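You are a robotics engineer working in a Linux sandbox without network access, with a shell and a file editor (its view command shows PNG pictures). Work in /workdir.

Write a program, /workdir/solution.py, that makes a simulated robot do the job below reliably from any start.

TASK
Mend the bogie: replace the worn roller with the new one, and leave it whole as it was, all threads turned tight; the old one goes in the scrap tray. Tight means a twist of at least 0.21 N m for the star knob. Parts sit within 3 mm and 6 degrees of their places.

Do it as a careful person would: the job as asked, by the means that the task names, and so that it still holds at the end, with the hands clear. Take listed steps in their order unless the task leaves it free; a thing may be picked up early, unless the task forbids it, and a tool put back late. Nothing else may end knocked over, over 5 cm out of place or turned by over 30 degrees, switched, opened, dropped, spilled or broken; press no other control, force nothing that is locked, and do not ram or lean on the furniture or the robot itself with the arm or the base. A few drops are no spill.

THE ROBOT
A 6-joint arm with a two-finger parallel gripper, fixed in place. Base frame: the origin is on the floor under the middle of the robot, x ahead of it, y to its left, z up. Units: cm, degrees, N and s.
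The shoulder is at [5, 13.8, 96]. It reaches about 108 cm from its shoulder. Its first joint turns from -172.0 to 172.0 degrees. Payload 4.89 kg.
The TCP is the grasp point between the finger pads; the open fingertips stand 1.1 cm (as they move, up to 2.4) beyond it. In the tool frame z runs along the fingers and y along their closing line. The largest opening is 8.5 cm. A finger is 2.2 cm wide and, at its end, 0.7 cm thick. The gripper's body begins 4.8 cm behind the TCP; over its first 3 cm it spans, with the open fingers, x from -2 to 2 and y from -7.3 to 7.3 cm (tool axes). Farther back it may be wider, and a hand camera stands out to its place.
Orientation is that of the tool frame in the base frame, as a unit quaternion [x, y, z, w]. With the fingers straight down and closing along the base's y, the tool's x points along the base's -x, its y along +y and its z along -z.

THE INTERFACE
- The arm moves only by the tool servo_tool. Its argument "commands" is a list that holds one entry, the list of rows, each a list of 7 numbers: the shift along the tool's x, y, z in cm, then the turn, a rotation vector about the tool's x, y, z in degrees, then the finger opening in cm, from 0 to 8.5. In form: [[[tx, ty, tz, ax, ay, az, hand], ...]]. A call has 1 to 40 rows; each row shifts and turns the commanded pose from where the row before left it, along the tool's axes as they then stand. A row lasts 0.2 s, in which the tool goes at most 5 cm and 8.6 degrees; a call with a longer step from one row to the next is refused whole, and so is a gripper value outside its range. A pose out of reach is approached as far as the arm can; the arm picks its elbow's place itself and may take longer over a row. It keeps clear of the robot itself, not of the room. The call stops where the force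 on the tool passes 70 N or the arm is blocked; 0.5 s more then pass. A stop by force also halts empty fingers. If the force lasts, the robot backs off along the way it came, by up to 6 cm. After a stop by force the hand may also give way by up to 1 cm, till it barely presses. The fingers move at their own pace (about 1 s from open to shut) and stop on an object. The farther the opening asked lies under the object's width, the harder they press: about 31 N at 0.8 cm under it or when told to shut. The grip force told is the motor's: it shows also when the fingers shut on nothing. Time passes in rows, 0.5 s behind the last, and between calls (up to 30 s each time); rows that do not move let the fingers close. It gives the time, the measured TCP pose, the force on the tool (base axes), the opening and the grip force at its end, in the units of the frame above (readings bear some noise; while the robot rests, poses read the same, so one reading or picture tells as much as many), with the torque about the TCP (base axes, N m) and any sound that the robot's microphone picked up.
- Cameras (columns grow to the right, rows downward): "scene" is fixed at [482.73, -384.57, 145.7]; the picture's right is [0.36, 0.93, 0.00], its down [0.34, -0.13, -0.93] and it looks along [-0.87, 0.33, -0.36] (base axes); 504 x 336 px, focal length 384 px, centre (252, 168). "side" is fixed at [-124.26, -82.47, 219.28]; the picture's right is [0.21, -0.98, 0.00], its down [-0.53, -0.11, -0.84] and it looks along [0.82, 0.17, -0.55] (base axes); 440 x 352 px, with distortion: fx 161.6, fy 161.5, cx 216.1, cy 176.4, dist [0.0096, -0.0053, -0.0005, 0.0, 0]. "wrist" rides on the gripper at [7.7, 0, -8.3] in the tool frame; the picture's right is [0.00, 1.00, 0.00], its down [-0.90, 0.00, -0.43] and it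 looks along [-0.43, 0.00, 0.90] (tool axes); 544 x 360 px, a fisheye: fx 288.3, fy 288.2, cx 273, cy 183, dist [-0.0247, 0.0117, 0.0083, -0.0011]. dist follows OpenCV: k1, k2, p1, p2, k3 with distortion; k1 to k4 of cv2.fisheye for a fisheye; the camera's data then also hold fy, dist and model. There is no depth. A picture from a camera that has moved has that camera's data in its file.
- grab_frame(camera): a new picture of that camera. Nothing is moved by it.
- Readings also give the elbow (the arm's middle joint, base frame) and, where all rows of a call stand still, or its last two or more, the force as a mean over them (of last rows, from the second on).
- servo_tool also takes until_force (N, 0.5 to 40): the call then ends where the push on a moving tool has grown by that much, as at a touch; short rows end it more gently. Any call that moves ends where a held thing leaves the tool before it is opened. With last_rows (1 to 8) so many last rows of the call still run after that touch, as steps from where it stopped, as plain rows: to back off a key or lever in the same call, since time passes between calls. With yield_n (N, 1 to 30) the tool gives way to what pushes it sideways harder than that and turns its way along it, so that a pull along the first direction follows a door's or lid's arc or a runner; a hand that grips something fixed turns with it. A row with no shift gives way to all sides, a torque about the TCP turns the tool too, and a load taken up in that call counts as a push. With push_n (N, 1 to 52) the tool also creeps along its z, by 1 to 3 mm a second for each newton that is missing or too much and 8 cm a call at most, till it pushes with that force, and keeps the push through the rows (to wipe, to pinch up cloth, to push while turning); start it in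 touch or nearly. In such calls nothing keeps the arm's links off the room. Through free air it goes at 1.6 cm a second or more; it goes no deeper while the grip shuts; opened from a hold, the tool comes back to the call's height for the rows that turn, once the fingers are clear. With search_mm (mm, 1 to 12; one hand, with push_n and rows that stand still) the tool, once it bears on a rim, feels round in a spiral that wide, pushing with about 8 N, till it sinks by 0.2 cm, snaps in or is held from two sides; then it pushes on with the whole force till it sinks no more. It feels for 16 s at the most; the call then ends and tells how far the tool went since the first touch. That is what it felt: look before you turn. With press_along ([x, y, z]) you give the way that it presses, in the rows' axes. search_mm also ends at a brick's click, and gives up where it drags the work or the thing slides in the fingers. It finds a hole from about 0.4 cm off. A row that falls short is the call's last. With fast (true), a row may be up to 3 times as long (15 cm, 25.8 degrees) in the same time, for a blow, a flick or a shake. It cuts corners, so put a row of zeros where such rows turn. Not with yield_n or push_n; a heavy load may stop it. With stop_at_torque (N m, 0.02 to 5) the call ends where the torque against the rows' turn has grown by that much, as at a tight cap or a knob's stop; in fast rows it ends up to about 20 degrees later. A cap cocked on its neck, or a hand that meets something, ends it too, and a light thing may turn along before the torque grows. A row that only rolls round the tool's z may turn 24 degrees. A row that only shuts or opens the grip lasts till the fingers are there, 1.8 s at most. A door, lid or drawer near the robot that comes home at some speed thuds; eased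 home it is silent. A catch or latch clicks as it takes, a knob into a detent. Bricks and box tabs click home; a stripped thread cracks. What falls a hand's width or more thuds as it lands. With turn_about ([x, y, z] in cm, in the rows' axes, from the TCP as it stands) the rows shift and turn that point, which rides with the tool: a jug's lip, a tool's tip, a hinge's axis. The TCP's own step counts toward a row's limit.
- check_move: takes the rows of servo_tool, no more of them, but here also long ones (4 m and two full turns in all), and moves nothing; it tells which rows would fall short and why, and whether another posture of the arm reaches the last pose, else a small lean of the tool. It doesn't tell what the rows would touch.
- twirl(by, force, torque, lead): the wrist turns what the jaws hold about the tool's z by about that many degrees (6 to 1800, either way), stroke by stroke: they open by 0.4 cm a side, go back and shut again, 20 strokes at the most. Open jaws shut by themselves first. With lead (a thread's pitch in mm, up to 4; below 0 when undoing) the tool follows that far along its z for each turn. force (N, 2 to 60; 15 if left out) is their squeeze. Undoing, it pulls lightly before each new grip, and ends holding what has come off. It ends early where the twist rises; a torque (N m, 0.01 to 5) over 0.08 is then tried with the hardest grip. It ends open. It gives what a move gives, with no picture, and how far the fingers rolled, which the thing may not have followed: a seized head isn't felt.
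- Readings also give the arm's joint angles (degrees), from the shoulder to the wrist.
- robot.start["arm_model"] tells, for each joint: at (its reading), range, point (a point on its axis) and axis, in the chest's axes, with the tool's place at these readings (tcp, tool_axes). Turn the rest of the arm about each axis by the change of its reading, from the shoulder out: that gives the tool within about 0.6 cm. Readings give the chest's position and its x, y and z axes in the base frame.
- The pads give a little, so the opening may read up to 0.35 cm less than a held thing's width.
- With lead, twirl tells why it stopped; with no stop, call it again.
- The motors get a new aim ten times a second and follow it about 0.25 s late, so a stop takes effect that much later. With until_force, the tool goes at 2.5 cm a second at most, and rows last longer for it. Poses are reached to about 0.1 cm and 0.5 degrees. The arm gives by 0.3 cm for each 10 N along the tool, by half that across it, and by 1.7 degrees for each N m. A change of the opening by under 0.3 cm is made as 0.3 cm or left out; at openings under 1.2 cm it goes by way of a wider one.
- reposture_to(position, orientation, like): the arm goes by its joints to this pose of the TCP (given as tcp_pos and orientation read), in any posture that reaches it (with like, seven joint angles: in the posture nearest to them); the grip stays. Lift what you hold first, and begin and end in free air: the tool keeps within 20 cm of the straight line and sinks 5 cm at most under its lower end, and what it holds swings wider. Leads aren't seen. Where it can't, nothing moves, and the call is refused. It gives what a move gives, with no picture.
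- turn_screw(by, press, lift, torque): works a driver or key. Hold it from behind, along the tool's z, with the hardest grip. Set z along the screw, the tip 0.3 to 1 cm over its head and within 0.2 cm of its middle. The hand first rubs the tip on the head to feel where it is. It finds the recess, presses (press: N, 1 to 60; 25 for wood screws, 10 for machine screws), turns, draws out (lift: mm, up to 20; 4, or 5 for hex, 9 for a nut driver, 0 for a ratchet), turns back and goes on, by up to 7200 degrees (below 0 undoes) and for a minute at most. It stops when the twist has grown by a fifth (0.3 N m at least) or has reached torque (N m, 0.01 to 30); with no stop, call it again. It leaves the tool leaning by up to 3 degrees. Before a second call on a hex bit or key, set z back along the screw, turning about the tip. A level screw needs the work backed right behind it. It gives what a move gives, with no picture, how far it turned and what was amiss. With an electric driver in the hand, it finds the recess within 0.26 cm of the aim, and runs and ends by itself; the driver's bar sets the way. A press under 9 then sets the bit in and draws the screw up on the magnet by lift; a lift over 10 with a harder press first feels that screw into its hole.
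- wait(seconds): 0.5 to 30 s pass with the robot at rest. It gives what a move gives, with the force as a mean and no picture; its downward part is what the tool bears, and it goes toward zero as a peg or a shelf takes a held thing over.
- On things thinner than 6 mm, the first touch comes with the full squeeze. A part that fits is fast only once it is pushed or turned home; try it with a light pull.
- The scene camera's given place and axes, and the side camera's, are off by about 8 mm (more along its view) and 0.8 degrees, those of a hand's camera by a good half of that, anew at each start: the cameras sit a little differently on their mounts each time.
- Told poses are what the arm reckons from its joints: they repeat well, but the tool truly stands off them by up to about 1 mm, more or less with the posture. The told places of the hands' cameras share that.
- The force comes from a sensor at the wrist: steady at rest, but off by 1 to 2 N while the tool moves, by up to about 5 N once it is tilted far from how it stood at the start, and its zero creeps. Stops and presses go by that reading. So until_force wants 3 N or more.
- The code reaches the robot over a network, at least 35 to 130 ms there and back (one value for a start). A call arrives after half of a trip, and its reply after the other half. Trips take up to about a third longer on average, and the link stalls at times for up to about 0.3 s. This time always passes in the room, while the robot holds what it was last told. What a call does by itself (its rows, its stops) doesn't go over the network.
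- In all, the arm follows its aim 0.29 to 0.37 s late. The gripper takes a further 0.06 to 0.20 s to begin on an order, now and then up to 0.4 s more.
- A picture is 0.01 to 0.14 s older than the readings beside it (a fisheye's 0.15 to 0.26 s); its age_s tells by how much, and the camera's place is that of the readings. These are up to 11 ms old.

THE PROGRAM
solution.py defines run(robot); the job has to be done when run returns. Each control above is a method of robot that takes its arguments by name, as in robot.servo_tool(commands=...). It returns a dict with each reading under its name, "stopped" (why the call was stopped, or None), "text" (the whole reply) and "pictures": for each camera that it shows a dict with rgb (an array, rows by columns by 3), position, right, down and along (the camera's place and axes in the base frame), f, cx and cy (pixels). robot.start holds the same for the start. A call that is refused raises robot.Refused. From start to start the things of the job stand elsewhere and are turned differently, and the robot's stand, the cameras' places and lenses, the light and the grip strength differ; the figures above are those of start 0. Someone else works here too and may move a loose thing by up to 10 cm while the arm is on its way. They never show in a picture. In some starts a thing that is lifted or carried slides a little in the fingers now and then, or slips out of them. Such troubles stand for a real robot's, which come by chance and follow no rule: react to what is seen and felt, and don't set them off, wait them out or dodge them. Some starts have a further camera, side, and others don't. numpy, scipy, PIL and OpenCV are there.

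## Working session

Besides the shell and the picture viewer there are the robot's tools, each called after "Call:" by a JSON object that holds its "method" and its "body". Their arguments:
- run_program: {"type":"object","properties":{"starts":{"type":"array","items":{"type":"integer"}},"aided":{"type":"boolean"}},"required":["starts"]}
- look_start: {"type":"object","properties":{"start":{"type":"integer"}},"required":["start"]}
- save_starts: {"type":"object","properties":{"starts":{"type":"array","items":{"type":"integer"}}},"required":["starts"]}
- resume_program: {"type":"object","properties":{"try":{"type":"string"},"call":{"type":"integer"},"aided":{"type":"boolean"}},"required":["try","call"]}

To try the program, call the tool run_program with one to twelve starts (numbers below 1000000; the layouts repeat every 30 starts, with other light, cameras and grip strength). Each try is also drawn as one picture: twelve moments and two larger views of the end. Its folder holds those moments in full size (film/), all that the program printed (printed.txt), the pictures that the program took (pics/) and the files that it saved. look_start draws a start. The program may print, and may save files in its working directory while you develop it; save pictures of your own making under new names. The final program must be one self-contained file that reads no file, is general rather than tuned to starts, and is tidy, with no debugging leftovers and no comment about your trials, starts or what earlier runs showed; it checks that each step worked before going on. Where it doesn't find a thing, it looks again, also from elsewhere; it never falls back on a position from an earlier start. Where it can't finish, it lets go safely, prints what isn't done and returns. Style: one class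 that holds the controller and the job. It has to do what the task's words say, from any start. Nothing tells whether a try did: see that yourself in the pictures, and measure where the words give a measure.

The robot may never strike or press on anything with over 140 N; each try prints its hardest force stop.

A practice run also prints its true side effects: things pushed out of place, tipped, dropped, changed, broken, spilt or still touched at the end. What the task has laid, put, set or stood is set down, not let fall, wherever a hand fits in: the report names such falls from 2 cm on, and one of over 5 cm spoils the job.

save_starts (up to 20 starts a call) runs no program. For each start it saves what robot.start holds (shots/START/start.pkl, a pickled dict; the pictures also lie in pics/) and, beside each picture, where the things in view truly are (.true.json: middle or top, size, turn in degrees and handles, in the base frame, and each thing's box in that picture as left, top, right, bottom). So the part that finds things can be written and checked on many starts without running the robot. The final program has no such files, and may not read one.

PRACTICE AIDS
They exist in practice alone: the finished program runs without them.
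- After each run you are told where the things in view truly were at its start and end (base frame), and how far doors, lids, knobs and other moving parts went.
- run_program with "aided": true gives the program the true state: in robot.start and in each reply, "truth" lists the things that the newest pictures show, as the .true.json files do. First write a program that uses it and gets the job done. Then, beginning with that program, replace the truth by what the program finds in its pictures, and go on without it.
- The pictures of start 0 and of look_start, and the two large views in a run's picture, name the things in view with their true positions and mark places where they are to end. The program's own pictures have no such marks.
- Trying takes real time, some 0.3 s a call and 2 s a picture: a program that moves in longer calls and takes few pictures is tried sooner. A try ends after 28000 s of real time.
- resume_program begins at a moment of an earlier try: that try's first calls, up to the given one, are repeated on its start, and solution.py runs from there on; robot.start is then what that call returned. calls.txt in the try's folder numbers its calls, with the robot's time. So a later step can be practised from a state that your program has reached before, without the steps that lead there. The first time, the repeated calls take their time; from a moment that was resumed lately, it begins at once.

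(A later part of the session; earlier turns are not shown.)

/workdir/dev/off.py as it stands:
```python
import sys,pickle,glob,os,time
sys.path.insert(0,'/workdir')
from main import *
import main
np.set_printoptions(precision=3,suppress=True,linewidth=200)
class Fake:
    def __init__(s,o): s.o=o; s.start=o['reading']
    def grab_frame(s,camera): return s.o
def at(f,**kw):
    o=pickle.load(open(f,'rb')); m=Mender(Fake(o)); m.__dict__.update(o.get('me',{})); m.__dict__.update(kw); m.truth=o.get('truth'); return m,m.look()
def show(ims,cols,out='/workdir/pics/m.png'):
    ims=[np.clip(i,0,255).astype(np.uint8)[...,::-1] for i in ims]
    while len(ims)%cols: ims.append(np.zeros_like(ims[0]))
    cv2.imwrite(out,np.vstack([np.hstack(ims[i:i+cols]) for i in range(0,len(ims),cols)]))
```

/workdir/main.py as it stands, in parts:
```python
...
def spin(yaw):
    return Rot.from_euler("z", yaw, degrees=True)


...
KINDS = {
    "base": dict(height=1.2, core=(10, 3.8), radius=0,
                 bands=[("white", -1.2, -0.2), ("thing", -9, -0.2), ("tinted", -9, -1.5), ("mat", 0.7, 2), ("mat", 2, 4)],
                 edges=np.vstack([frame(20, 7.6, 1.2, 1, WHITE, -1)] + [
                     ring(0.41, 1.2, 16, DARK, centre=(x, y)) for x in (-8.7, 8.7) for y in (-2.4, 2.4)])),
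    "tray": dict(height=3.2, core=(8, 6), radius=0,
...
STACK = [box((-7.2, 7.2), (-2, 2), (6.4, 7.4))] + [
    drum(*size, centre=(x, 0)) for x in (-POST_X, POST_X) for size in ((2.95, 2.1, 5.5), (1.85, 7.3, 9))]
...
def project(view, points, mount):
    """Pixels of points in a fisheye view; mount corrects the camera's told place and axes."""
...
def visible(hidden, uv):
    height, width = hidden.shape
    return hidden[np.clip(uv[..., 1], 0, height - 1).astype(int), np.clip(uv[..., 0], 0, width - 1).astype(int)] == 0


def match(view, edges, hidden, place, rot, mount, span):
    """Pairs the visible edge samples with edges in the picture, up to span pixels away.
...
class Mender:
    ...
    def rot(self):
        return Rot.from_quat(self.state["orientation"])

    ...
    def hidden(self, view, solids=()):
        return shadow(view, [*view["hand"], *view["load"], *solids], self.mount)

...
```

```bash
cd /workdir && cat > lg.sh <<'EOF'
#!/bin/bash
# lg.sh dir from to [width]
awk -v a=$2 -v b=$3 '/^[0-9]+ /{n=$1} n>=a&&n<=b' runs/$1/log.txt | sed "s/stopped in row \([0-9]*\): the force on the tool changed.*/TOUCH r\1/; s/stopped in row \([0-9]*\): the torque grew.*/TORQ r\1/; s/; the commanded.*//; s/'until_force'/uf/; s/, /,/g" | cut -c1-${4:-200}
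EOF
grep -n "PRINT" runs/014_start65/log.txt; ./lg.sh 014_start65 134 178 220
```

```text
252:PRINT new roller: it does not go onto its post
320:PRINT new roller: it does not go onto its post
345:PRINT new roller: it slipped out of the fingers
360:PRINT new roller: it slipped out of the fingers
376:PRINT new roller: it slipped out of the fingers
437:PRINT new roller: it does not go onto its post
507:PRINT new roller: it does not go onto its post
520:PRINT Not done: fit the new roller; fit the spacer; fit the plate; screw on the second knob; screw on the first knob.
134 t 273.2 grip<release<set_down<scrap  p [54.84,57.32,76.91] tilt [-0.1,0.1] j6 -55.2 F [0.1,-0.2,-0.1] Tz 0.01 gap 7.13 gf 0.0  
135 t 274.6 go<rise<set_down<scrap  p [54.85,57.36,88.99] tilt [0.0,-0.3] j6 -55.1 F [-0.1,0.5,-0.5] Tz -0.01 gap 7.16 gf 0.0  
136 t 276.3 go<travel<find<scrap  p [52.03,54.54,101.11] tilt [0.0,0.0] j6 -7.6 F [-0.1,0.5,-0.6] Tz -0.01 gap 7.13 gf 0.1  
137 PIC v024 look<find<scrap
      truth worn roller [54.9,57.4,75.9] y-85 t0; scrap tray [55.0,57.2,75.6] y3 t0
      spot tray 0.88 [55.209,57.034,74.027] 0
      spot worn roller 0.93 [54.835,57.295,74.027] 0
      fit sight at [54.937,57.449,74.027] moved [0.146,-0.114,0.0] turn [0.0,0.0,0.0] share 1.00
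138 t 280.4 go<travel<seen_below<locate  p [1.17,53.73,88.85] tilt [-0.1,0.2] j6 50.0 F [0.8,0.7,-0.4] Tz 0.01 gap 7.13 gf 0.0  
139 PIC v025 look<seen_below<locate<pick_up
      truth roller [14.1,50.8,77.8] y-7 t0; roller [0.8,53.7,75.5] y170 t0
      spot new roller 0.99 [0.9,53.7,74.027] 0
      fit sight at [0.772,53.718,74.027] moved [-0.128,0.018,0.0] turn [0.0,0.0,0.0] share 1.00
140 t 281.8 go<reach_for<pick_up  p [0.83,53.66,79.38] tilt [-0.1,-0.1] j6 49.9 F [0.3,0.4,0.2] Tz 0.01 gap 7.13 gf 0.0  
141 t 284.3 feel<reach_for<pick_up {uf: 5} p [0.73,53.72,76.53] tilt [-0.1,-0.0] j6 50.0 F [-0.3,0.3,0.0] Tz 0.01 gap 7.13 gf 0.2  
142 t 285.9 grip<close_on<pick_up  p [0.73,53.71,76.53] tilt [-0.1,-0.0] j6 49.9 F [0.1,-0.1,0.0] Tz 0.02 gap 5.49 gf 30.4  
143 PIC v026 look<note_hold<close_on<pick_up
      truth bronze spacer [14.1,50.8,79.8] y-7 t0; roller [14.1,50.8,77.8] y-7 t0; roller [0.7,53.7,75.5] y170 t0
      fit note_hold at [0.782,53.731,74.027] moved [0.056,-0.009,0.0] turn [0.0,0.0,0.0] share 0.75
      hold [-0.06,-0.01,2.503] seen [-0.207,-0.012,-0.349]
144 t 287.4 go<rise<pick_up  p [0.7,53.74,89.01] tilt [0.0,0.0] j6 50.0 F [0.2,0.6,-2.0] Tz 0.0 gap 5.49 gf 30.9  
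145 t 289.7 go<travel<hover<line_up  p [23.21,49.62,89.15] tilt [0.5,-0.1] j6 -116.6 F [-0.4,0.6,-1.5] Tz 0.01 gap 5.42 gf 29.6  
146 t 291.0 go<hover<line_up<put_on  p [23.2,49.76,85.59] tilt [0.0,0.0] j6 -116.7 F [0.6,0.8,-1.7] Tz 0.02 gap 5.42 gf 29.4  
147 PIC v027 look<hover<line_up<put_on
      truth bogie base [18.7,50.3,78.1] y-7 t0; bronze spacer [23.2,49.7,75.7] y-7 t0; roller [23.3,49.8,84.5] y-44 t0
      fit track_base at [18.671,50.269,74.027] moved [0.018,0.001,0.0] turn [0.0,0.0,0.05] share 1.00
      held: slide [0.195,-0.005,-0.034] tilt [-0.3,0.9,-0.0] share 0.80
      check_hold True [0.135,-0.015,2.469] [-0.0,-0.0,-0.0]
148 t 299.3 feel<put_on {uf: 6} p [23.17,49.71,78.89] tilt [0.1,-0.0] j6 -116.6 F [0.4,0.0,0.2] Tz 0.01 gap 5.42 gf 29.6 TOUCH r38
149 PIC v028 look<seated<put_on
      truth bogie base [18.7,50.3,78.1] y-7 t0; roller [23.2,49.7,77.8] y-44 t0
      held: slide [0.079,-0.006,0.033] tilt [-1.1,-1.4,-0.0] share 0.68
      check_hold True [0.018,-0.016,2.536] [-0.0,0.0,-0.0]
      fit track_base at [18.666,50.256,74.027] moved [-0.003,-0.013,0.0] turn [0.0,0.0,0.01] share 0.74
      seated False [-0.042,0.009,0.027]
150 t 303.0 feel<draw_off<put_on {uf: 9} p [23.13,49.67,85.56] tilt [0.0,0.0] j6 -116.7 F [-0.1,0.4,-2.4] Tz -0.01 gap 5.42 gf 29.6  
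151 t 304.3 go<hover<line_up<put_on  p [23.25,49.74,85.72] tilt [0.0,0.0] j6 -117.2 F [0.0,0.4,-2.0] Tz -0.01 gap 5.42 gf 29.1  
152 PIC v029 look<hover<line_up<put_on
      truth bogie base [18.7,50.3,78.1] y-7 t0; bronze spacer [23.2,49.7,75.7] y-7 t0; roller [23.3,49.8,84.6] y-43 t0
      fit track_base at [18.654,50.279,74.027] moved [-0.018,0.008,0.0] turn [0.0,0.0,-0.01] share 1.00
      held: slide [0.149,-0.007,0.013] tilt [-0.2,0.9,-0.0] share 0.82
      check_hold True [0.089,-0.017,2.516] [-0.0,0.0,-0.0]
153 t 309.8 feel<put_on {uf: 6} p [23.13,49.68,81.68] tilt [0.2,-0.0] j6 -117.0 F [0.4,0.5,-1.7] Tz 0.01 gap 5.42 gf 29.5 TOUCH r24
154 t 315.2 feel<put_on {uf: 14} p [23.14,49.73,78.86] tilt [-0.2,0.0] j6 -117.2 F [1.1,-0.5,0.1] Tz 0.02 gap 5.42 gf 29.6 TOUCH r23
155 PIC v030 look<seated<put_on
      truth bogie base [18.6,50.3,78.1] y-7 t0; roller [23.2,49.8,77.8] y-43 t0
      held: slide [0.159,-0.024,-0.005] tilt [-0.6,-0.0,-0.1] share 0.68
      check_hold True [0.099,-0.035,2.498] [0.0,0.0,-0.1]
      fit track_base at [18.68,50.309,74.027] moved [0.022,0.033,0.0] turn [0.0,0.0,-0.06] share 0.76
      seated False [0.012,0.031,0.035]
156 t 319.0 feel<draw_off<put_on {uf: 9} p [23.11,49.69,85.58] tilt [-0.3,0.1] j6 -117.2 F [0.0,0.5,-2.1] Tz 0.0 gap 5.42 gf 29.0  
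157 t 320.3 go<hover<line_up<put_on  p [23.24,49.76,85.64] tilt [0.2,-0.0] j6 -116.6 F [0.0,0.6,-2.1] Tz -0.02 gap 5.42 gf 29.5  
158 PIC v031 look<hover<line_up<put_on
      truth bogie base [18.6,50.3,78.1] y-7 t0; bronze spacer [23.2,49.7,75.7] y-7 t0; roller [23.3,49.8,84.6] y-44 t0
      fit track_base at [18.604,50.289,74.027] moved [-0.051,0.004,0.0] turn [0.0,0.0,0.05] share 1.00
      held: slide [0.145,-0.006,-0.044] tilt [-0.4,1.0,-0.1] share 0.77
      check_hold True [0.085,-0.017,2.459] [-0.0,-0.0,-0.1]
159 t 328.7 feel<put_on {uf: 6} p [23.12,49.72,78.88] tilt [0.2,-0.0] j6 -116.5 F [0.3,0.4,0.4] Tz 0.01 gap 5.42 gf 29.3 TOUCH r38
160 PIC v032 look<seated<put_on
      truth bogie base [18.6,50.3,78.1] y-7 t0; roller [23.2,49.8,77.8] y-44 t0
      held: slide [0.111,-0.004,0.021] tilt [-0.9,-1.2,-0.1] share 0.72
      check_hold True [0.05,-0.014,2.523] [0.0,0.0,-0.1]
      fit track_base at [18.643,50.248,74.027] moved [0.044,-0.036,0.0] turn [0.0,0.0,0.06] share 0.72
      seated False [0.011,-0.01,0.03]
161 t 332.4 feel<draw_off<put_on {uf: 9} p [23.05,49.73,85.57] tilt [0.2,-0.1] j6 -116.4 F [0.3,0.1,-2.4] Tz -0.01 gap 5.42 gf 29.2  
PRINT new roller: it does not go onto its post
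162 t 333.5 go<rise<let_go  p [23.02,49.65,89.05] tilt [-0.2,0.1] j6 -116.6 F [0.4,0.9,-2.5] Tz 0.0 gap 5.42 gf 29.2  
163 t 335.8 go<travel<over_free_place<park  p [7.57,63.91,88.95] tilt [0.2,-0.0] j6 -96.3 F [0.3,0.0,-2.0] Tz 0.0 gap 5.42 gf 29.4  
164 PIC v033 look<over_free_place<park<let_go
      truth roller [7.6,63.9,87.9] y-44 t0; star knob [13.6,65.4,74.8] y99 t0
165 t 336.8 go<set_down<park<let_go  p [4.58,64.31,89.0] tilt [0.2,-0.0] j6 -93.5 F [0.4,0.4,-2.4] Tz 0.0 gap 5.42 gf 29.4  
166 t 337.9 go<set_down<park<let_go  p [4.56,64.24,81.57] tilt [-0.3,0.1] j6 -93.7 F [0.0,0.3,-1.3] Tz 0.02 gap 5.42 gf 29.1  
167 t 340.3 feel<set_down<park<let_go {uf: 5} p [4.55,64.27,77.67] tilt [-0.3,0.3] j6 -93.7 F [0.1,0.3,-1.6] Tz 0.03 gap 5.42 gf 28.9  
168 t 342.9 feel<set_down<park<let_go {uf: 4} p [4.55,64.25,76.63] tilt [-0.3,0.1] j6 -93.7 F [-0.1,0.3,-1.6] Tz 0.02 gap 5.42 gf 29.5 TOUCH r10
169 t 344.2 grip<release<set_down<park  p [4.55,64.25,76.64] tilt [-0.3,0.1] j6 -93.7 F [0.0,0.2,0.0] Tz 0.01 gap 7.07 gf 0.1  
170 t 345.6 go<rise<set_down<park  p [4.55,64.33,89.0] tilt [0.1,-0.4] j6 -93.5 F [0.1,0.7,-0.8] Tz 0.0 gap 7.07 gf 0.1  
171 t 346.9 grip<let_go  p [4.55,64.33,89.01] tilt [0.1,-0.4] j6 -93.5 F [0.2,0.7,-1.1] Tz 0.01 gap 8.49 gf 0.1  
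172 t 348.7 go<travel<seen_below<locate  p [4.6,64.24,89.0] tilt [0.2,0.2] j6 -90.2 F [-0.1,0.5,-0.5] Tz 0.01 gap 7.19 gf 0.1  
173 PIC v034 look<seen_below<locate<pick_up
      truth roller [4.6,64.3,75.5] y-44 t0; star knob [13.6,65.4,74.8] y99 t0
      spot new roller 0.99 [4.587,64.264,74.027] 0
      fit sight at [4.606,64.314,74.027] moved [-0.013,-0.052,0.0] turn [0.0,0.0,0.0] share 1.00
174 t 350.1 go<reach_for<pick_up  p [4.52,64.33,79.37] tilt [-0.5,-0.1] j6 -89.9 F [0.4,0.6,0.1] Tz 0.02 gap 7.19 gf 0.1  
175 t 352.6 feel<reach_for<pick_up {uf: 5} p [4.65,64.3,76.51] tilt [-0.5,-0.1] j6 -90.0 F [0.3,0.5,0.0] Tz 0.03 gap 7.19 gf 0.1  
176 t 354.0 grip<close_on<pick_up  p [4.65,64.3,76.51] tilt [-0.5,-0.1] j6 -90.0 F [0.3,0.3,-0.1] Tz 0.02 gap 5.39 gf 29.9  
177 PIC v035 look<note_hold<close_on<pick_up
      truth roller [4.6,64.3,75.5] y-44 t0; star knob [13.6,65.4,74.8] y99 t0
      fit note_hold at [4.609,64.329,74.027] moved [0.046,-0.021,0.0] turn [0.0,0.0,0.0] share 0.78
      hold [-0.026,-0.027,2.483] seen [-0.14,-0.027,-0.427]
178 t 355.5 go<rise<pick_up  p [4.59,64.26,89.02] tilt [0.1,-0.0] j6 -89.7 F [0.5,0.3,-2.1] Tz 0.01 gap 5.39 gf 30.0  
```

```bash
cd /workdir && n=$(grep -B1 "PRINT second knob: it slipped" runs/014_start61/log.txt | head -1 | cut -d' ' -f1); ./lg.sh 014_start61 $((n-6)) $((n+8)) 260; grep -h "seated\|held:" runs/014_start6[126]/log.txt
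```

```text
75 PIC v013 look<note_hold<unscrew
      truth bogie base [26.2,65.7,78.1] y1 t0; roller [21.6,65.5,77.8] y1 t0; bridge plate [26.2,65.7,80.9] y1 t0; star knob [27.2,51.6,74.8] y107 t0; star knob [30.8,65.8,83.3] y149 t0; worn roller [30.8,65.8,77.8] y1 t0
      fit note_hold at [30.888,65.831,82.69] moved [-0.098,-0.005,0.0] turn [0.0,0.0,0.0] share 1.00
      hold [0.109,0.011,2.63] seen [-0.08,-0.002,1.265]
76 t 183.1 go<rise<unscrew  p [30.79,65.71,89.07] tilt [0.1,0.0] j6 -164.9 F [0.1,0.0,-0.6] Tz 0.03 gap 3.15 gf 30.0  
77 t 185.1 go<travel<over_free_place<park  p [39.33,51.62,89.1] tilt [-0.0,-0.1] j6 -134.1 F [-0.2,-0.6,-0.2] Tz 0.01 gap 3.15 gf 29.7  
78 PIC v014 look<over_free_place<park
      truth star knob [39.4,51.6,87.1] y105 t0
79 t 186.2 go<set_down<park  p [36.2,51.65,89.09] tilt [0.1,0.3] j6 -131.6 F [0.4,-0.4,0.0] Tz 0.03 gap 3.15 gf 30.4  
80 t 187.3 go<set_down<park  p [36.23,51.61,81.68] tilt [0.2,-0.2] j6 -131.5 F [-0.2,-0.4,0.5] Tz 0.03 gap 3.15 gf 30.2  
81 t 188.9 feel<set_down<park {uf: 5} p [36.23,51.64,79.31] tilt [0.1,-0.2] j6 -131.5 F [0.3,-0.1,0.0] Tz 0.04 gap 2.31 gf 0.0 stopped in row 6: the held thing left the tool
PRINT second knob: it slipped out of the fingers
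82 t 190.4 grip<let_go  p [36.23,51.64,79.3] tilt [0.2,-0.2] j6 -131.5 F [0.4,0.2,0.2] Tz 0.03 gap 3.84 gf 0.0  
83 t 191.7 go<rise<let_go  p [36.2,51.63,89.05] tilt [-0.2,0.0] j6 -131.7 F [-0.6,0.1,-0.4] Tz 0.01 gap 3.84 gf 0.2  
84 t 193.5 go<travel<seen_below<locate  p [36.38,51.59,89.06] tilt [0.1,-0.1] j6 -130.0 F [-0.3,-0.1,-0.6] Tz 0.02 gap 5.04 gf 0.1  
85 PIC v015 look<seen_below<locate<pick_up
      truth star knob [27.2,51.6,74.8] y107 t0; star knob [36.3,51.6,74.8] y104 t0; worn roller [30.8,65.8,77.8] y1 t0
      spot second knob 0.99 [36.244,51.616,74.057] 0
      fit sight at [36.26,51.613,74.057] moved [0.016,-0.003,0.0] turn [0.0,0.0,0.0] share 1.00
86 t 195.1 go<reach_for<pick_up  p [36.25,51.72,78.4] tilt [-0.0,-0.1] j6 -129.8 F [0.2,-0.1,0.4] Tz 0.02 gap 5.04 gf 0.1  
87 t 197.1 feel<reach_for<pick_up {uf: 5} p [36.3,51.58,76.63] tilt [0.1,-0.1] j6 -129.9 F [0.0,0.2,0.5] Tz 0.02 gap 5.04 gf 0.0  
88 t 198.7 grip<close_on<pick_up  p [36.3,51.58,76.65] tilt [0.1,-0.0] j6 -130.0 F [0.0,0.1,0.9] Tz 0.01 gap 3.15 gf 26.0  
89 PIC v016 look<note_hold<close_on<pick_up
      truth bronze spacer [30.8,65.8,75.7] y1 t0; bronze spacer [30.8,65.8,79.8] y1 t0; star knob [27.2,51.6,74.8] y107 t0; star knob [36.3,51.6,74.8] y104 t0; worn roller [30.8,65.8,77.8] y1 t0
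      fit note_hold at [36.24,51.558,74.057] moved [0.059,0.026,0.0] turn [0.0,0.0,0.0] share 0.98
      hold [-0.064,0.026,2.593] seen [-0.059,0.026,0.994]
      held: slide [0.054, 0.042, -0.047] tilt [-0.9, 0.1, -0.0] share 0.81
163 PIC v031 look<seated<put_on
      held: slide [0.069, 0.066, -0.032] tilt [-0.8, -0.6, -0.0] share 0.72
      seated True [0.015, 0.007, 0.032]
      held: slide [0.03, -0.013, 0.27] tilt [0.3, -0.4, 0.0] share 0.91
177 PIC v035 look<seated<put_on
      held: slide [-0.008, -0.01, 0.261] tilt [-0.1, 4.0, 0.0] share 0.52
      seated True [-0.023, 0.036, 0.019]
      held: slide [0.02, -0.005, 0.078] tilt [-0.1, -0.4, -0.0] share 0.62
191 PIC v039 look<seated<put_on
      held: slide [-0.025, -0.007, -0.013] tilt [0.3, 0.8, 0.0] share 0.71
      seated True [0.091, -0.029, 0.027]
      held: slide [0.041, 0.058, 0.177] tilt [0.6, 0.4, 0.0] share 1.00
      held: slide [0.042, 0.025, -0.061] tilt [0.0, 0.6, 0.0] share 1.00
      held: slide [-0.032, 0.065, -0.015] tilt [-1.3, 0.2, -0.0] share 0.82
149 PIC v028 look<seated<put_on
      held: slide [-0.008, 0.057, -0.038] tilt [-1.5, -0.8, -0.1] share 0.72
      seated True [0.016, -0.009, 0.003]
      held: slide [-0.041, 0.02, 0.055] tilt [1.4, 0.2, 0.0] share 0.90
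163 PIC v032 look<seated<put_on
      held: slide [0.007, 0.008, 0.08] tilt [1.1, -1.3, 0.0] share 0.54
      seated True [-0.033, -0.016, -0.07]
      held: slide [-0.029, 0.009, -0.053] tilt [-0.3, 0.1, 0.0] share 0.73
177 PIC v036 look<seated<put_on
      held: slide [-0.074, 0.014, -0.069] tilt [0.2, 0.3, -0.1] share 0.66
      seated True [0.015, 0.026, 0.049]
      held: slide [0.042, 0.039, -0.042] tilt [-0.3, 1.1, -0.0] share 1.00
      held: slide [0.045, 0.062, -0.008] tilt [0.9, 1.2, 0.0] share 1.00
      held: slide [-0.068, -0.008, -0.028] tilt [0.1, -0.1, 0.0] share 0.80
153 PIC v030 look<seated<put_on
      held: slide [-0.057, -0.058, -0.003] tilt [0.0, -0.9, 0.0] share 0.70
      seated True [0.051, 0.014, 0.01]
      held: slide [-0.025, -0.029, -0.003] tilt [0.2, -0.5, -0.0] share 0.92
167 PIC v034 look<seated<put_on
      held: slide [0.363, -0.05, -0.599] tilt [-2.4, -2.1, 0.0] share 0.65
      seated False [0.33, 0.214, 0.628]
      held: slide [0.563, -0.016, -0.743] tilt [0.2, 6.0, 0.0] share 0.70
175 PIC v036 look<seated<put_on
      held: slide [0.098, -0.017, -0.436] tilt [-1.0, 3.8, 0.0] share 0.66
      seated True [0.044, 0.035, 0.246]
      held: slide [-0.012, -0.006, 0.023] tilt [0.0, 0.2, -0.2] share 0.85
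189 PIC v040 look<seated<put_on
      held: slide [-0.048, 0.01, -0.013] tilt [-0.1, 0.8, -0.1] share 0.74
      seated True [0.022, 0.02, 0.018]
      held: slide [-0.064, -0.079, -0.04] tilt [-0.3, 2.0, -0.0] share 1.00
      held: slide [-0.017, -0.01, -0.085] tilt [0.2, 3.4, 0.0] share 1.00
```

```bash
cd /workdir && ./lg.sh 014_start65 200 240 200 | cut -c1-200; ./lg.sh 014_start66 160 177 200
```

```text
200 t 405.6 feel<set_down<park<let_go {uf: 5} p [4.6,64.31,77.71] tilt [-0.1,0.1] j6 -94.1 F [0.1,0.7,-1.7] Tz 0.02 gap 5.39 gf 29.5  
201 t 408.3 feel<set_down<park<let_go {uf: 4} p [4.6,64.31,76.54] tilt [-0.2,0.0] j6 -94.1 F [0.2,0.8,0.4] Tz 0.03 gap 5.39 gf 30.2 TOUCH r11
202 t 409.7 grip<release<set_down<park  p [4.6,64.31,76.54] tilt [-0.2,0.0] j6 -94.1 F [0.1,1.0,0.3] Tz 0.03 gap 7.16 gf 0.0  
203 t 411.0 go<rise<set_down<park  p [4.56,64.27,88.98] tilt [-0.1,0.1] j6 -94.1 F [-0.1,0.5,-0.9] Tz -0.01 gap 7.16 gf 0.0  
204 t 412.4 grip<let_go  p [4.55,64.29,89.01] tilt [0.2,-0.0] j6 -94.0 F [0.3,0.3,-0.9] Tz 0.0 gap 8.53 gf 0.0  
205 t 414.4 go<travel<seen_below<locate  p [4.59,64.36,89.01] tilt [-0.2,0.1] j6 -90.0 F [0.1,0.7,-0.6] Tz 0.0 gap 7.25 gf 0.0  
206 PIC v043 look<seen_below<locate<pick_up
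      truth roller [4.6,64.4,75.5] y-40 t0; star knob [13.6,65.4,74.8] y99 t0
      spot new roller 0.99 [4.591,64.327,74.027] 0
      fit sight at [4.602,64.351,74.027] moved [-0.008,-0.024,0.0] turn [0.0,0.0,0.0] share 1.00
207 t 415.8 go<reach_for<pick_up  p [4.65,64.28,79.44] tilt [-0.1,0.0] j6 -90.1 F [0.1,0.7,-0.5] Tz 0.01 gap 7.25 gf 0.1  
208 t 418.3 feel<reach_for<pick_up {uf: 5} p [4.59,64.4,76.43] tilt [-0.2,0.1] j6 -90.0 F [0.3,0.5,-0.5] Tz 0.03 gap 7.25 gf 0.0  
209 t 419.7 grip<close_on<pick_up  p [4.58,64.39,76.43] tilt [0.3,-0.0] j6 -89.8 F [0.4,0.8,-0.3] Tz 0.01 gap 5.49 gf 30.5  
210 PIC v044 look<note_hold<close_on<pick_up
      truth roller [4.6,64.4,75.5] y-40 t0; star knob [13.6,65.4,74.8] y99 t0
      fit note_hold at [4.586,64.399,74.027] moved [-0.004,-0.01,0.0] turn [0.0,0.0,0.0] share 0.78
      hold [-0.011,-0.009,2.403] seen [-0.088,-0.018,-0.505]
211 t 421.2 go<rise<pick_up  p [4.67,64.41,89.03] tilt [-0.2,0.1] j6 -90.1 F [0.2,0.6,-0.5] Tz -0.01 gap 4.43 gf 0.0 stopped in row 3: the held thing left the tool
PRINT new roller: it slipped out of the fingers
212 t 422.6 grip<let_go  p [4.67,64.41,89.05] tilt [-0.2,0.0] j6 -90.1 F [0.4,0.8,-0.8] Tz -0.01 gap 5.92 gf 0.1  
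213 t 424.5 go<travel<seen_below<locate  p [4.67,64.42,89.05] tilt [-0.2,0.0] j6 -90.1 F [0.3,0.8,-0.9] Tz 0.0 gap 7.25 gf 0.0  
214 PIC v045 look<seen_below<locate<pick_up
      truth roller [4.3,63.6,75.5] y-49 t0; star knob [13.6,65.4,74.8] y99 t0
      spot new roller 0.99 [4.352,63.726,74.027] 0
      fit sight at [4.266,63.62,74.027] moved [0.074,0.116,0.0] turn [0.0,0.0,0.0] share 1.00
215 t 425.9 go<reach_for<pick_up  p [4.28,63.66,79.37] tilt [0.3,-0.0] j6 -89.6 F [0.6,0.6,0.1] Tz 0.02 gap 7.25 gf 0.0  
216 t 428.5 feel<reach_for<pick_up {uf: 5} p [4.27,63.6,76.5] tilt [0.3,-0.0] j6 -89.6 F [-0.2,0.3,0.2] Tz 0.02 gap 7.25 gf 0.0  
217 t 430.0 grip<close_on<pick_up  p [4.27,63.6,76.51] tilt [0.3,-0.0] j6 -89.6 F [-0.4,-0.1,0.7] Tz 0.02 gap 5.42 gf 30.7  
218 PIC v046 look<note_hold<close_on<pick_up
      truth roller [4.3,63.6,75.5] y-49 t0; star knob [13.6,65.4,74.8] y99 t0
      fit note_hold at [4.29,63.605,74.027] moved [-0.019,-0.008,0.0] turn [0.0,0.0,0.0] share 0.77
      hold [0.004,-0.007,2.483] seen [-0.047,-0.013,-0.447]
219 t 431.6 go<rise<pick_up  p [4.22,63.54,89.04] tilt [-0.2,0.1] j6 -89.8 F [0.3,0.8,-0.3] Tz -0.01 gap 4.43 gf 0.0 stopped in row 3: the held thing left the tool
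PRINT new roller: it slipped out of the fingers
220 t 433.0 grip<let_go  p [4.22,63.55,89.05] tilt [-0.2,0.1] j6 -89.9 F [0.3,0.8,-0.4] Tz -0.01 gap 5.92 gf 0.1  
221 t 434.9 go<travel<seen_below<locate  p [4.22,63.55,89.05] tilt [-0.2,0.1] j6 -89.9 F [0.4,0.8,-0.4] Tz -0.01 gap 7.25 gf 0.1  
222 PIC v047 look<seen_below<locate<pick_up
      truth roller [4.4,64.2,75.5] y-42 t0; star knob [13.6,65.4,74.8] y99 t0
      spot new roller 0.98 [4.416,64.152,74.027] 0
      fit sight at [4.468,64.192,74.027] moved [-0.047,-0.046,0.0] turn [0.0,0.0,0.0] share 0.99
223 t 436.6 go<reach_for<pick_up  p [4.55,64.11,79.39] tilt [0.1,-0.1] j6 -90.3 F [0.3,0.5,0.1] Tz 0.02 gap 7.25 gf 0.1  
224 t 439.2 feel<reach_for<pick_up {uf: 5} p [4.4,64.26,76.47] tilt [0.1,-0.1] j6 -90.2 F [0.7,0.3,0.4] Tz 0.01 gap 7.25 gf 0.0  
225 t 440.9 grip<close_on<pick_up  p [4.4,64.25,76.47] tilt [0.2,-0.2] j6 -90.2 F [0.5,0.6,0.5] Tz 0.0 gap 5.39 gf 28.9  
226 PIC v048 look<note_hold<close_on<pick_up
      truth roller [4.5,64.3,75.5] y-42 t0; star knob [13.6,65.4,74.8] y99 t0
      fit note_hold at [4.476,64.264,74.027] moved [-0.072,-0.027,0.0] turn [0.0,0.0,0.0] share 0.71
      hold [0.061,-0.036,2.443] seen [0.007,-0.032,-0.491]
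227 t 442.5 go<rise<pick_up  p [4.4,64.27,89.1] tilt [0.2,-0.1] j6 -90.2 F [0.3,0.2,-0.3] Tz -0.02 gap 5.15 gf 0.8  
228 t 443.1 go<travel<hover<line_up  p [5.2,63.61,89.08] tilt [0.1,-0.1] j6 -91.0 F [-0.2,0.8,-0.2] Tz 0.0 gap 4.43 gf 0.0 stopped in row 1: the held thing left the tool
PRINT new roller: it slipped out of the fingers
229 t 444.5 grip<let_go  p [5.23,63.59,89.1] tilt [0.2,-0.0] j6 -91.1 F [-0.3,1.1,-0.3] Tz -0.01 gap 5.92 gf 0.0  
230 t 446.2 go<travel<seen_below<locate  p [5.28,63.7,88.99] tilt [0.2,-0.1] j6 -90.1 F [-0.1,0.6,-0.3] Tz 0.0 gap 7.25 gf 0.0  
231 PIC v049 look<seen_below<locate<pick_up
      truth bronze spacer [14.1,50.8,79.8] y-7 t0; roller [14.1,50.8,77.8] y-7 t0; roller [4.1,62.6,75.5] y-43 t0; star knob [13.6,65.4,74.8] y99 t0
      spot new roller 0.98 [4.171,62.729,74.027] 0
      fit sight at [4.097,62.596,74.027] moved [0.058,0.141,0.0] turn [0.0,0.0,0.0] share 1.00
232 t 447.6 go<reach_for<pick_up  p [4.0,62.55,79.47] tilt [-0.3,0.0] j6 -89.8 F [-0.1,0.9,-0.2] Tz 0.01 gap 7.25 gf 0.1  
233 t 450.2 feel<reach_for<pick_up {uf: 5} p [4.09,62.6,76.44] tilt [-0.3,0.1] j6 -89.9 F [0.4,0.4,0.3] Tz 0.02 gap 7.25 gf 0.0  
234 t 451.7 grip<close_on<pick_up  p [4.09,62.59,76.43] tilt [-0.3,0.0] j6 -89.9 F [0.2,0.0,0.4] Tz 0.02 gap 5.39 gf 28.7  
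235 PIC v050 look<note_hold<close_on<pick_up
      truth roller [14.1,50.8,77.8] y-7 t0; roller [4.1,62.6,75.5] y-43 t0; star knob [13.6,65.4,74.8] y99 t0
      fit note_hold at [4.068,62.629,74.027] moved [0.029,-0.034,0.0] turn [0.0,0.0,0.0] share 0.78
      hold [-0.014,-0.036,2.403] seen [-0.117,-0.041,-0.516]
236 t 453.3 go<rise<pick_up  p [4.07,62.59,89.04] tilt [0.1,-0.1] j6 -89.7 F [0.1,0.4,-2.1] Tz -0.01 gap 5.39 gf 29.5  
237 t 455.4 go<travel<hover<line_up  p [23.19,49.72,89.01] tilt [-0.1,0.2] j6 -117.3 F [-0.2,0.8,-2.0] Tz 0.0 gap 5.39 gf 28.6  
238 t 456.8 go<hover<line_up<put_on  p [23.18,49.74,85.46] tilt [0.2,-0.0] j6 -116.7 F [0.8,0.7,-1.5] Tz 0.01 gap 5.39 gf 28.8  
239 PIC v051 look<hover<line_up<put_on
      truth bogie base [18.6,50.3,78.1] y-7 t0; bronze spacer [23.2,49.7,75.7] y-7 t0; roller [23.2,49.8,84.5] y-40 t0
      fit track_base at [18.627,50.293,74.027] moved [0.009,0.002,0.0] turn [0.0,0.0,-0.07] share 1.00
      held: slide [0.047,0.03,-0.008] tilt [0.5,-0.0,0.0] share 0.83
      check_hold True [0.005,-0.006,2.422] [0.0,0.0,0.0]
240 t 461.2 feel<put_on {uf: 6} p [23.19,49.75,82.76] tilt [0.1,-0.1] j6 -116.7 F [-0.1,-0.2,-1.7] Tz 0.0 gap 5.39 gf 28.8 TOUCH r18
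160 t 313.0 grip<close_on<pick_up  p [17.74,50.44,76.59] tilt [0.0,-0.2] j6 -130.2 F [-0.6,-0.5,0.5] Tz 0.0 gap 2.36 gf 30.1  
161 PIC v032 look<note_hold<close_on<pick_up
      truth bronze spacer [14.7,65.5,75.7] y27 t0; bronze spacer [14.7,65.5,79.8] y27 t0; roller [14.7,65.5,77.8] y27 t0; bronze spacer [17.7,50.4,74.6] y5 t0; bridge plate [32.8,49.6,74.4] y27 t0; st
      fit note_hold at [17.706,50.414,74.047] moved [0.039,0.018,0.0] turn [0.0,0.0,0.0] share 0.84
      hold [-0.038,0.008,2.543] seen [-0.16,0.011,1.621]
162 t 314.5 go<rise<pick_up  p [17.74,50.41,88.96] tilt [0.0,-0.2] j6 -130.2 F [0.0,-0.6,-0.3] Tz -0.01 gap 2.36 gf 29.9  
163 t 316.5 go<travel<hover<line_up  p [22.91,69.65,89.16] tilt [-0.2,0.3] j6 -141.3 F [-0.8,-0.6,-0.3] Tz 0.0 gap 2.36 gf 30.0  
164 t 317.8 go<hover<line_up<put_on  p [22.84,69.57,85.72] tilt [-0.1,-0.2] j6 -141.2 F [-0.3,-0.4,0.3] Tz 0.0 gap 2.36 gf 30.2  
165 PIC v033 look<hover<line_up<put_on
      truth bogie base [18.8,67.5,78.1] y27 t0; bronze spacer [22.8,69.6,83.7] y20 t0; roller [23.0,69.6,77.8] y-127 t0
      fit track_base at [18.776,67.51,74.047] moved [-0.014,-0.017,0.0] turn [0.0,0.0,0.09] share 1.00
      held: slide [-0.025,-0.029,-0.003] tilt [0.2,-0.5,-0.0] share 0.92
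      check_hold True [-0.055,-0.021,2.529] [-0.0,0.0,-0.0]
166 t 323.3 feel<put_on {uf: 6} p [22.95,69.63,81.92] tilt [-0.1,-0.2] j6 -141.3 F [0.6,0.2,1.2] Tz 0.0 gap 2.36 gf 30.2 TOUCH r23
167 PIC v034 look<seated<put_on
      truth bogie base [18.8,67.5,78.1] y27 t0; bronze spacer [23.0,69.6,79.9] y20 t0; roller [23.0,69.6,77.8] y-127 t0
      held: slide [0.363,-0.05,-0.599] tilt [-2.4,-2.1,0.0] share 0.65
      check_hold True [0.325,-0.043,1.943] [-0.0,0.0,0.0]
      fit track_base at [18.786,67.513,74.047] moved [0.01,-0.001,0.0] turn [0.0,0.0,-0.05] share 1.00
      seated False [0.33,0.214,0.628]
168 t 325.6 feel<draw_off<put_on {uf: 9} p [22.93,69.61,85.07] tilt [-0.1,-0.2] j6 -141.3 F [-0.7,-0.5,0.0] Tz -0.02 gap 2.36 gf 29.6  
169 t 327.0 go<hover<line_up<put_on  p [22.93,69.6,85.07] tilt [-0.2,0.3] j6 -141.4 F [-0.3,-0.1,-0.1] Tz 0.0 gap 2.36 gf 29.8  
170 PIC v035 look<hover<line_up<put_on
      truth bogie base [18.8,67.5,78.1] y27 t0; bronze spacer [22.9,69.6,83.0] y20 t0; roller [23.0,69.6,77.8] y-127 t0
      fit track_base at [18.773,67.509,74.047] moved [-0.013,0.002,0.0] turn [0.0,0.0,-0.07] share 1.00
      held: slide [0.563,-0.016,-0.743] tilt [0.2,6.0,0.0] share 0.70
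      check_hold True [0.525,-0.008,1.8] [-0.0,0.0,0.0]
171 t 329.0 feel<put_on {uf: 6} p [22.41,69.39,84.79] tilt [-0.2,0.3] j6 -141.1 F [-0.5,0.6,0.2] Tz 0.0 gap 2.36 gf 29.5 TOUCH r6
172 t 332.4 feel<put_on {uf: 14} p [22.86,69.57,83.42] tilt [0.6,0.4] j6 -141.0 F [1.2,0.9,0.6] Tz 0.01 gap 2.32 gf 29.3 TOUCH r14
173 t 344.8 put_on {'push_n': 10,'search_mm': 3} p [22.94,69.56,82.18] tilt [-0.7,0.3] j6 -141.3 F [1.1,0.4,0.6] Tz 0.0 gap 2.32 gf 29.0 stopped in row 2: it sank and bears again,or is held from two s
      0]] | stopped in row 2: it sank and bears again,or is held from two sides
174 t 359.9 put_on {'push_n': 10,'search_mm': 3} p [22.96,69.31,81.7] tilt [-0.1,-0.1] j6 -141.2 F [0.4,0.4,2.1] Tz 0.01 gap 2.32 gf 29.2 stopped in row 2: it sank and bears again,or is held from two 
      0]] | stopped in row 2: it sank and bears again,or is held from two sides
175 PIC v036 look<seated<put_on
      truth bogie base [18.9,67.3,78.1] y26 t0; bronze spacer [23.0,69.3,79.9] y12 t2; roller [23.0,69.4,77.8] y-128 t0
      held: slide [0.098,-0.017,-0.436] tilt [-1.0,3.8,0.0] share 0.66
      check_hold True [0.061,-0.009,2.107] [-0.0,-0.0,0.0]
      fit track_base at [18.825,67.295,74.047] moved [-0.05,-0.215,0.0] turn [0.0,0.0,-0.89] share 1.00
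      seated True [0.044,0.035,0.246]
176 t 361.5 grip<release<put_on  p [22.96,69.31,81.7] tilt [-0.1,-0.1] j6 -141.1 F [-0.5,-0.3,0.6] Tz 0.01 gap 4.05 gf 0.0  
177 t 362.6 go<rise<travel<seen_below  p [22.95,69.29,89.03] tilt [-0.1,-0.0] j6 -141.1 F [0.0,0.5,0.2] Tz 0.0 gap 4.05 gf 0.1  
```

```bash
cd /workdir && cat > dev/ov.py <<'EOF'
# overlay base edges on saved views: ov.py cols file...
import sys; sys.path.insert(0,'/workdir/dev')
from off import *
ims=[]
for f in sys.argv[2:]:
    m,v=at('/workdir/runs/'+f+'.pkl'); im=v['rgb'].copy(); im=cv2.resize(im,None,fx=1.5,fy=1.5)
    b=m.things['base']; rot=spin(b['yaw']); hid=m.hidden(v,[b['place']+rot.apply(s) for s in STACK])
    loc,uv,n,cnt=match(v,KINDS['base']['edges'],hid,b['place'],rot,m.mount,3)
    e=KINDS['base']['edges']; p=project(v,b['place']+rot.apply(e[:,:3]),m.mount); vis=visible(hid,p)
    for q in p[vis]: cv2.circle(im,tuple(np.int32(q*1.5)),1,(255,0,0),-1)
    for q in uv: cv2.circle(im,tuple(np.int32(q*1.5)),1,(0,0,255),-1)
    ims.append(np.rot90(im,2))
show(ims,int(sys.argv[1]))
EOF
python3 dev/ov.py 2 014_start65/v028 014_start62/v028 014_start66/v034 014_start66/v035
```

```text
(no output)
```

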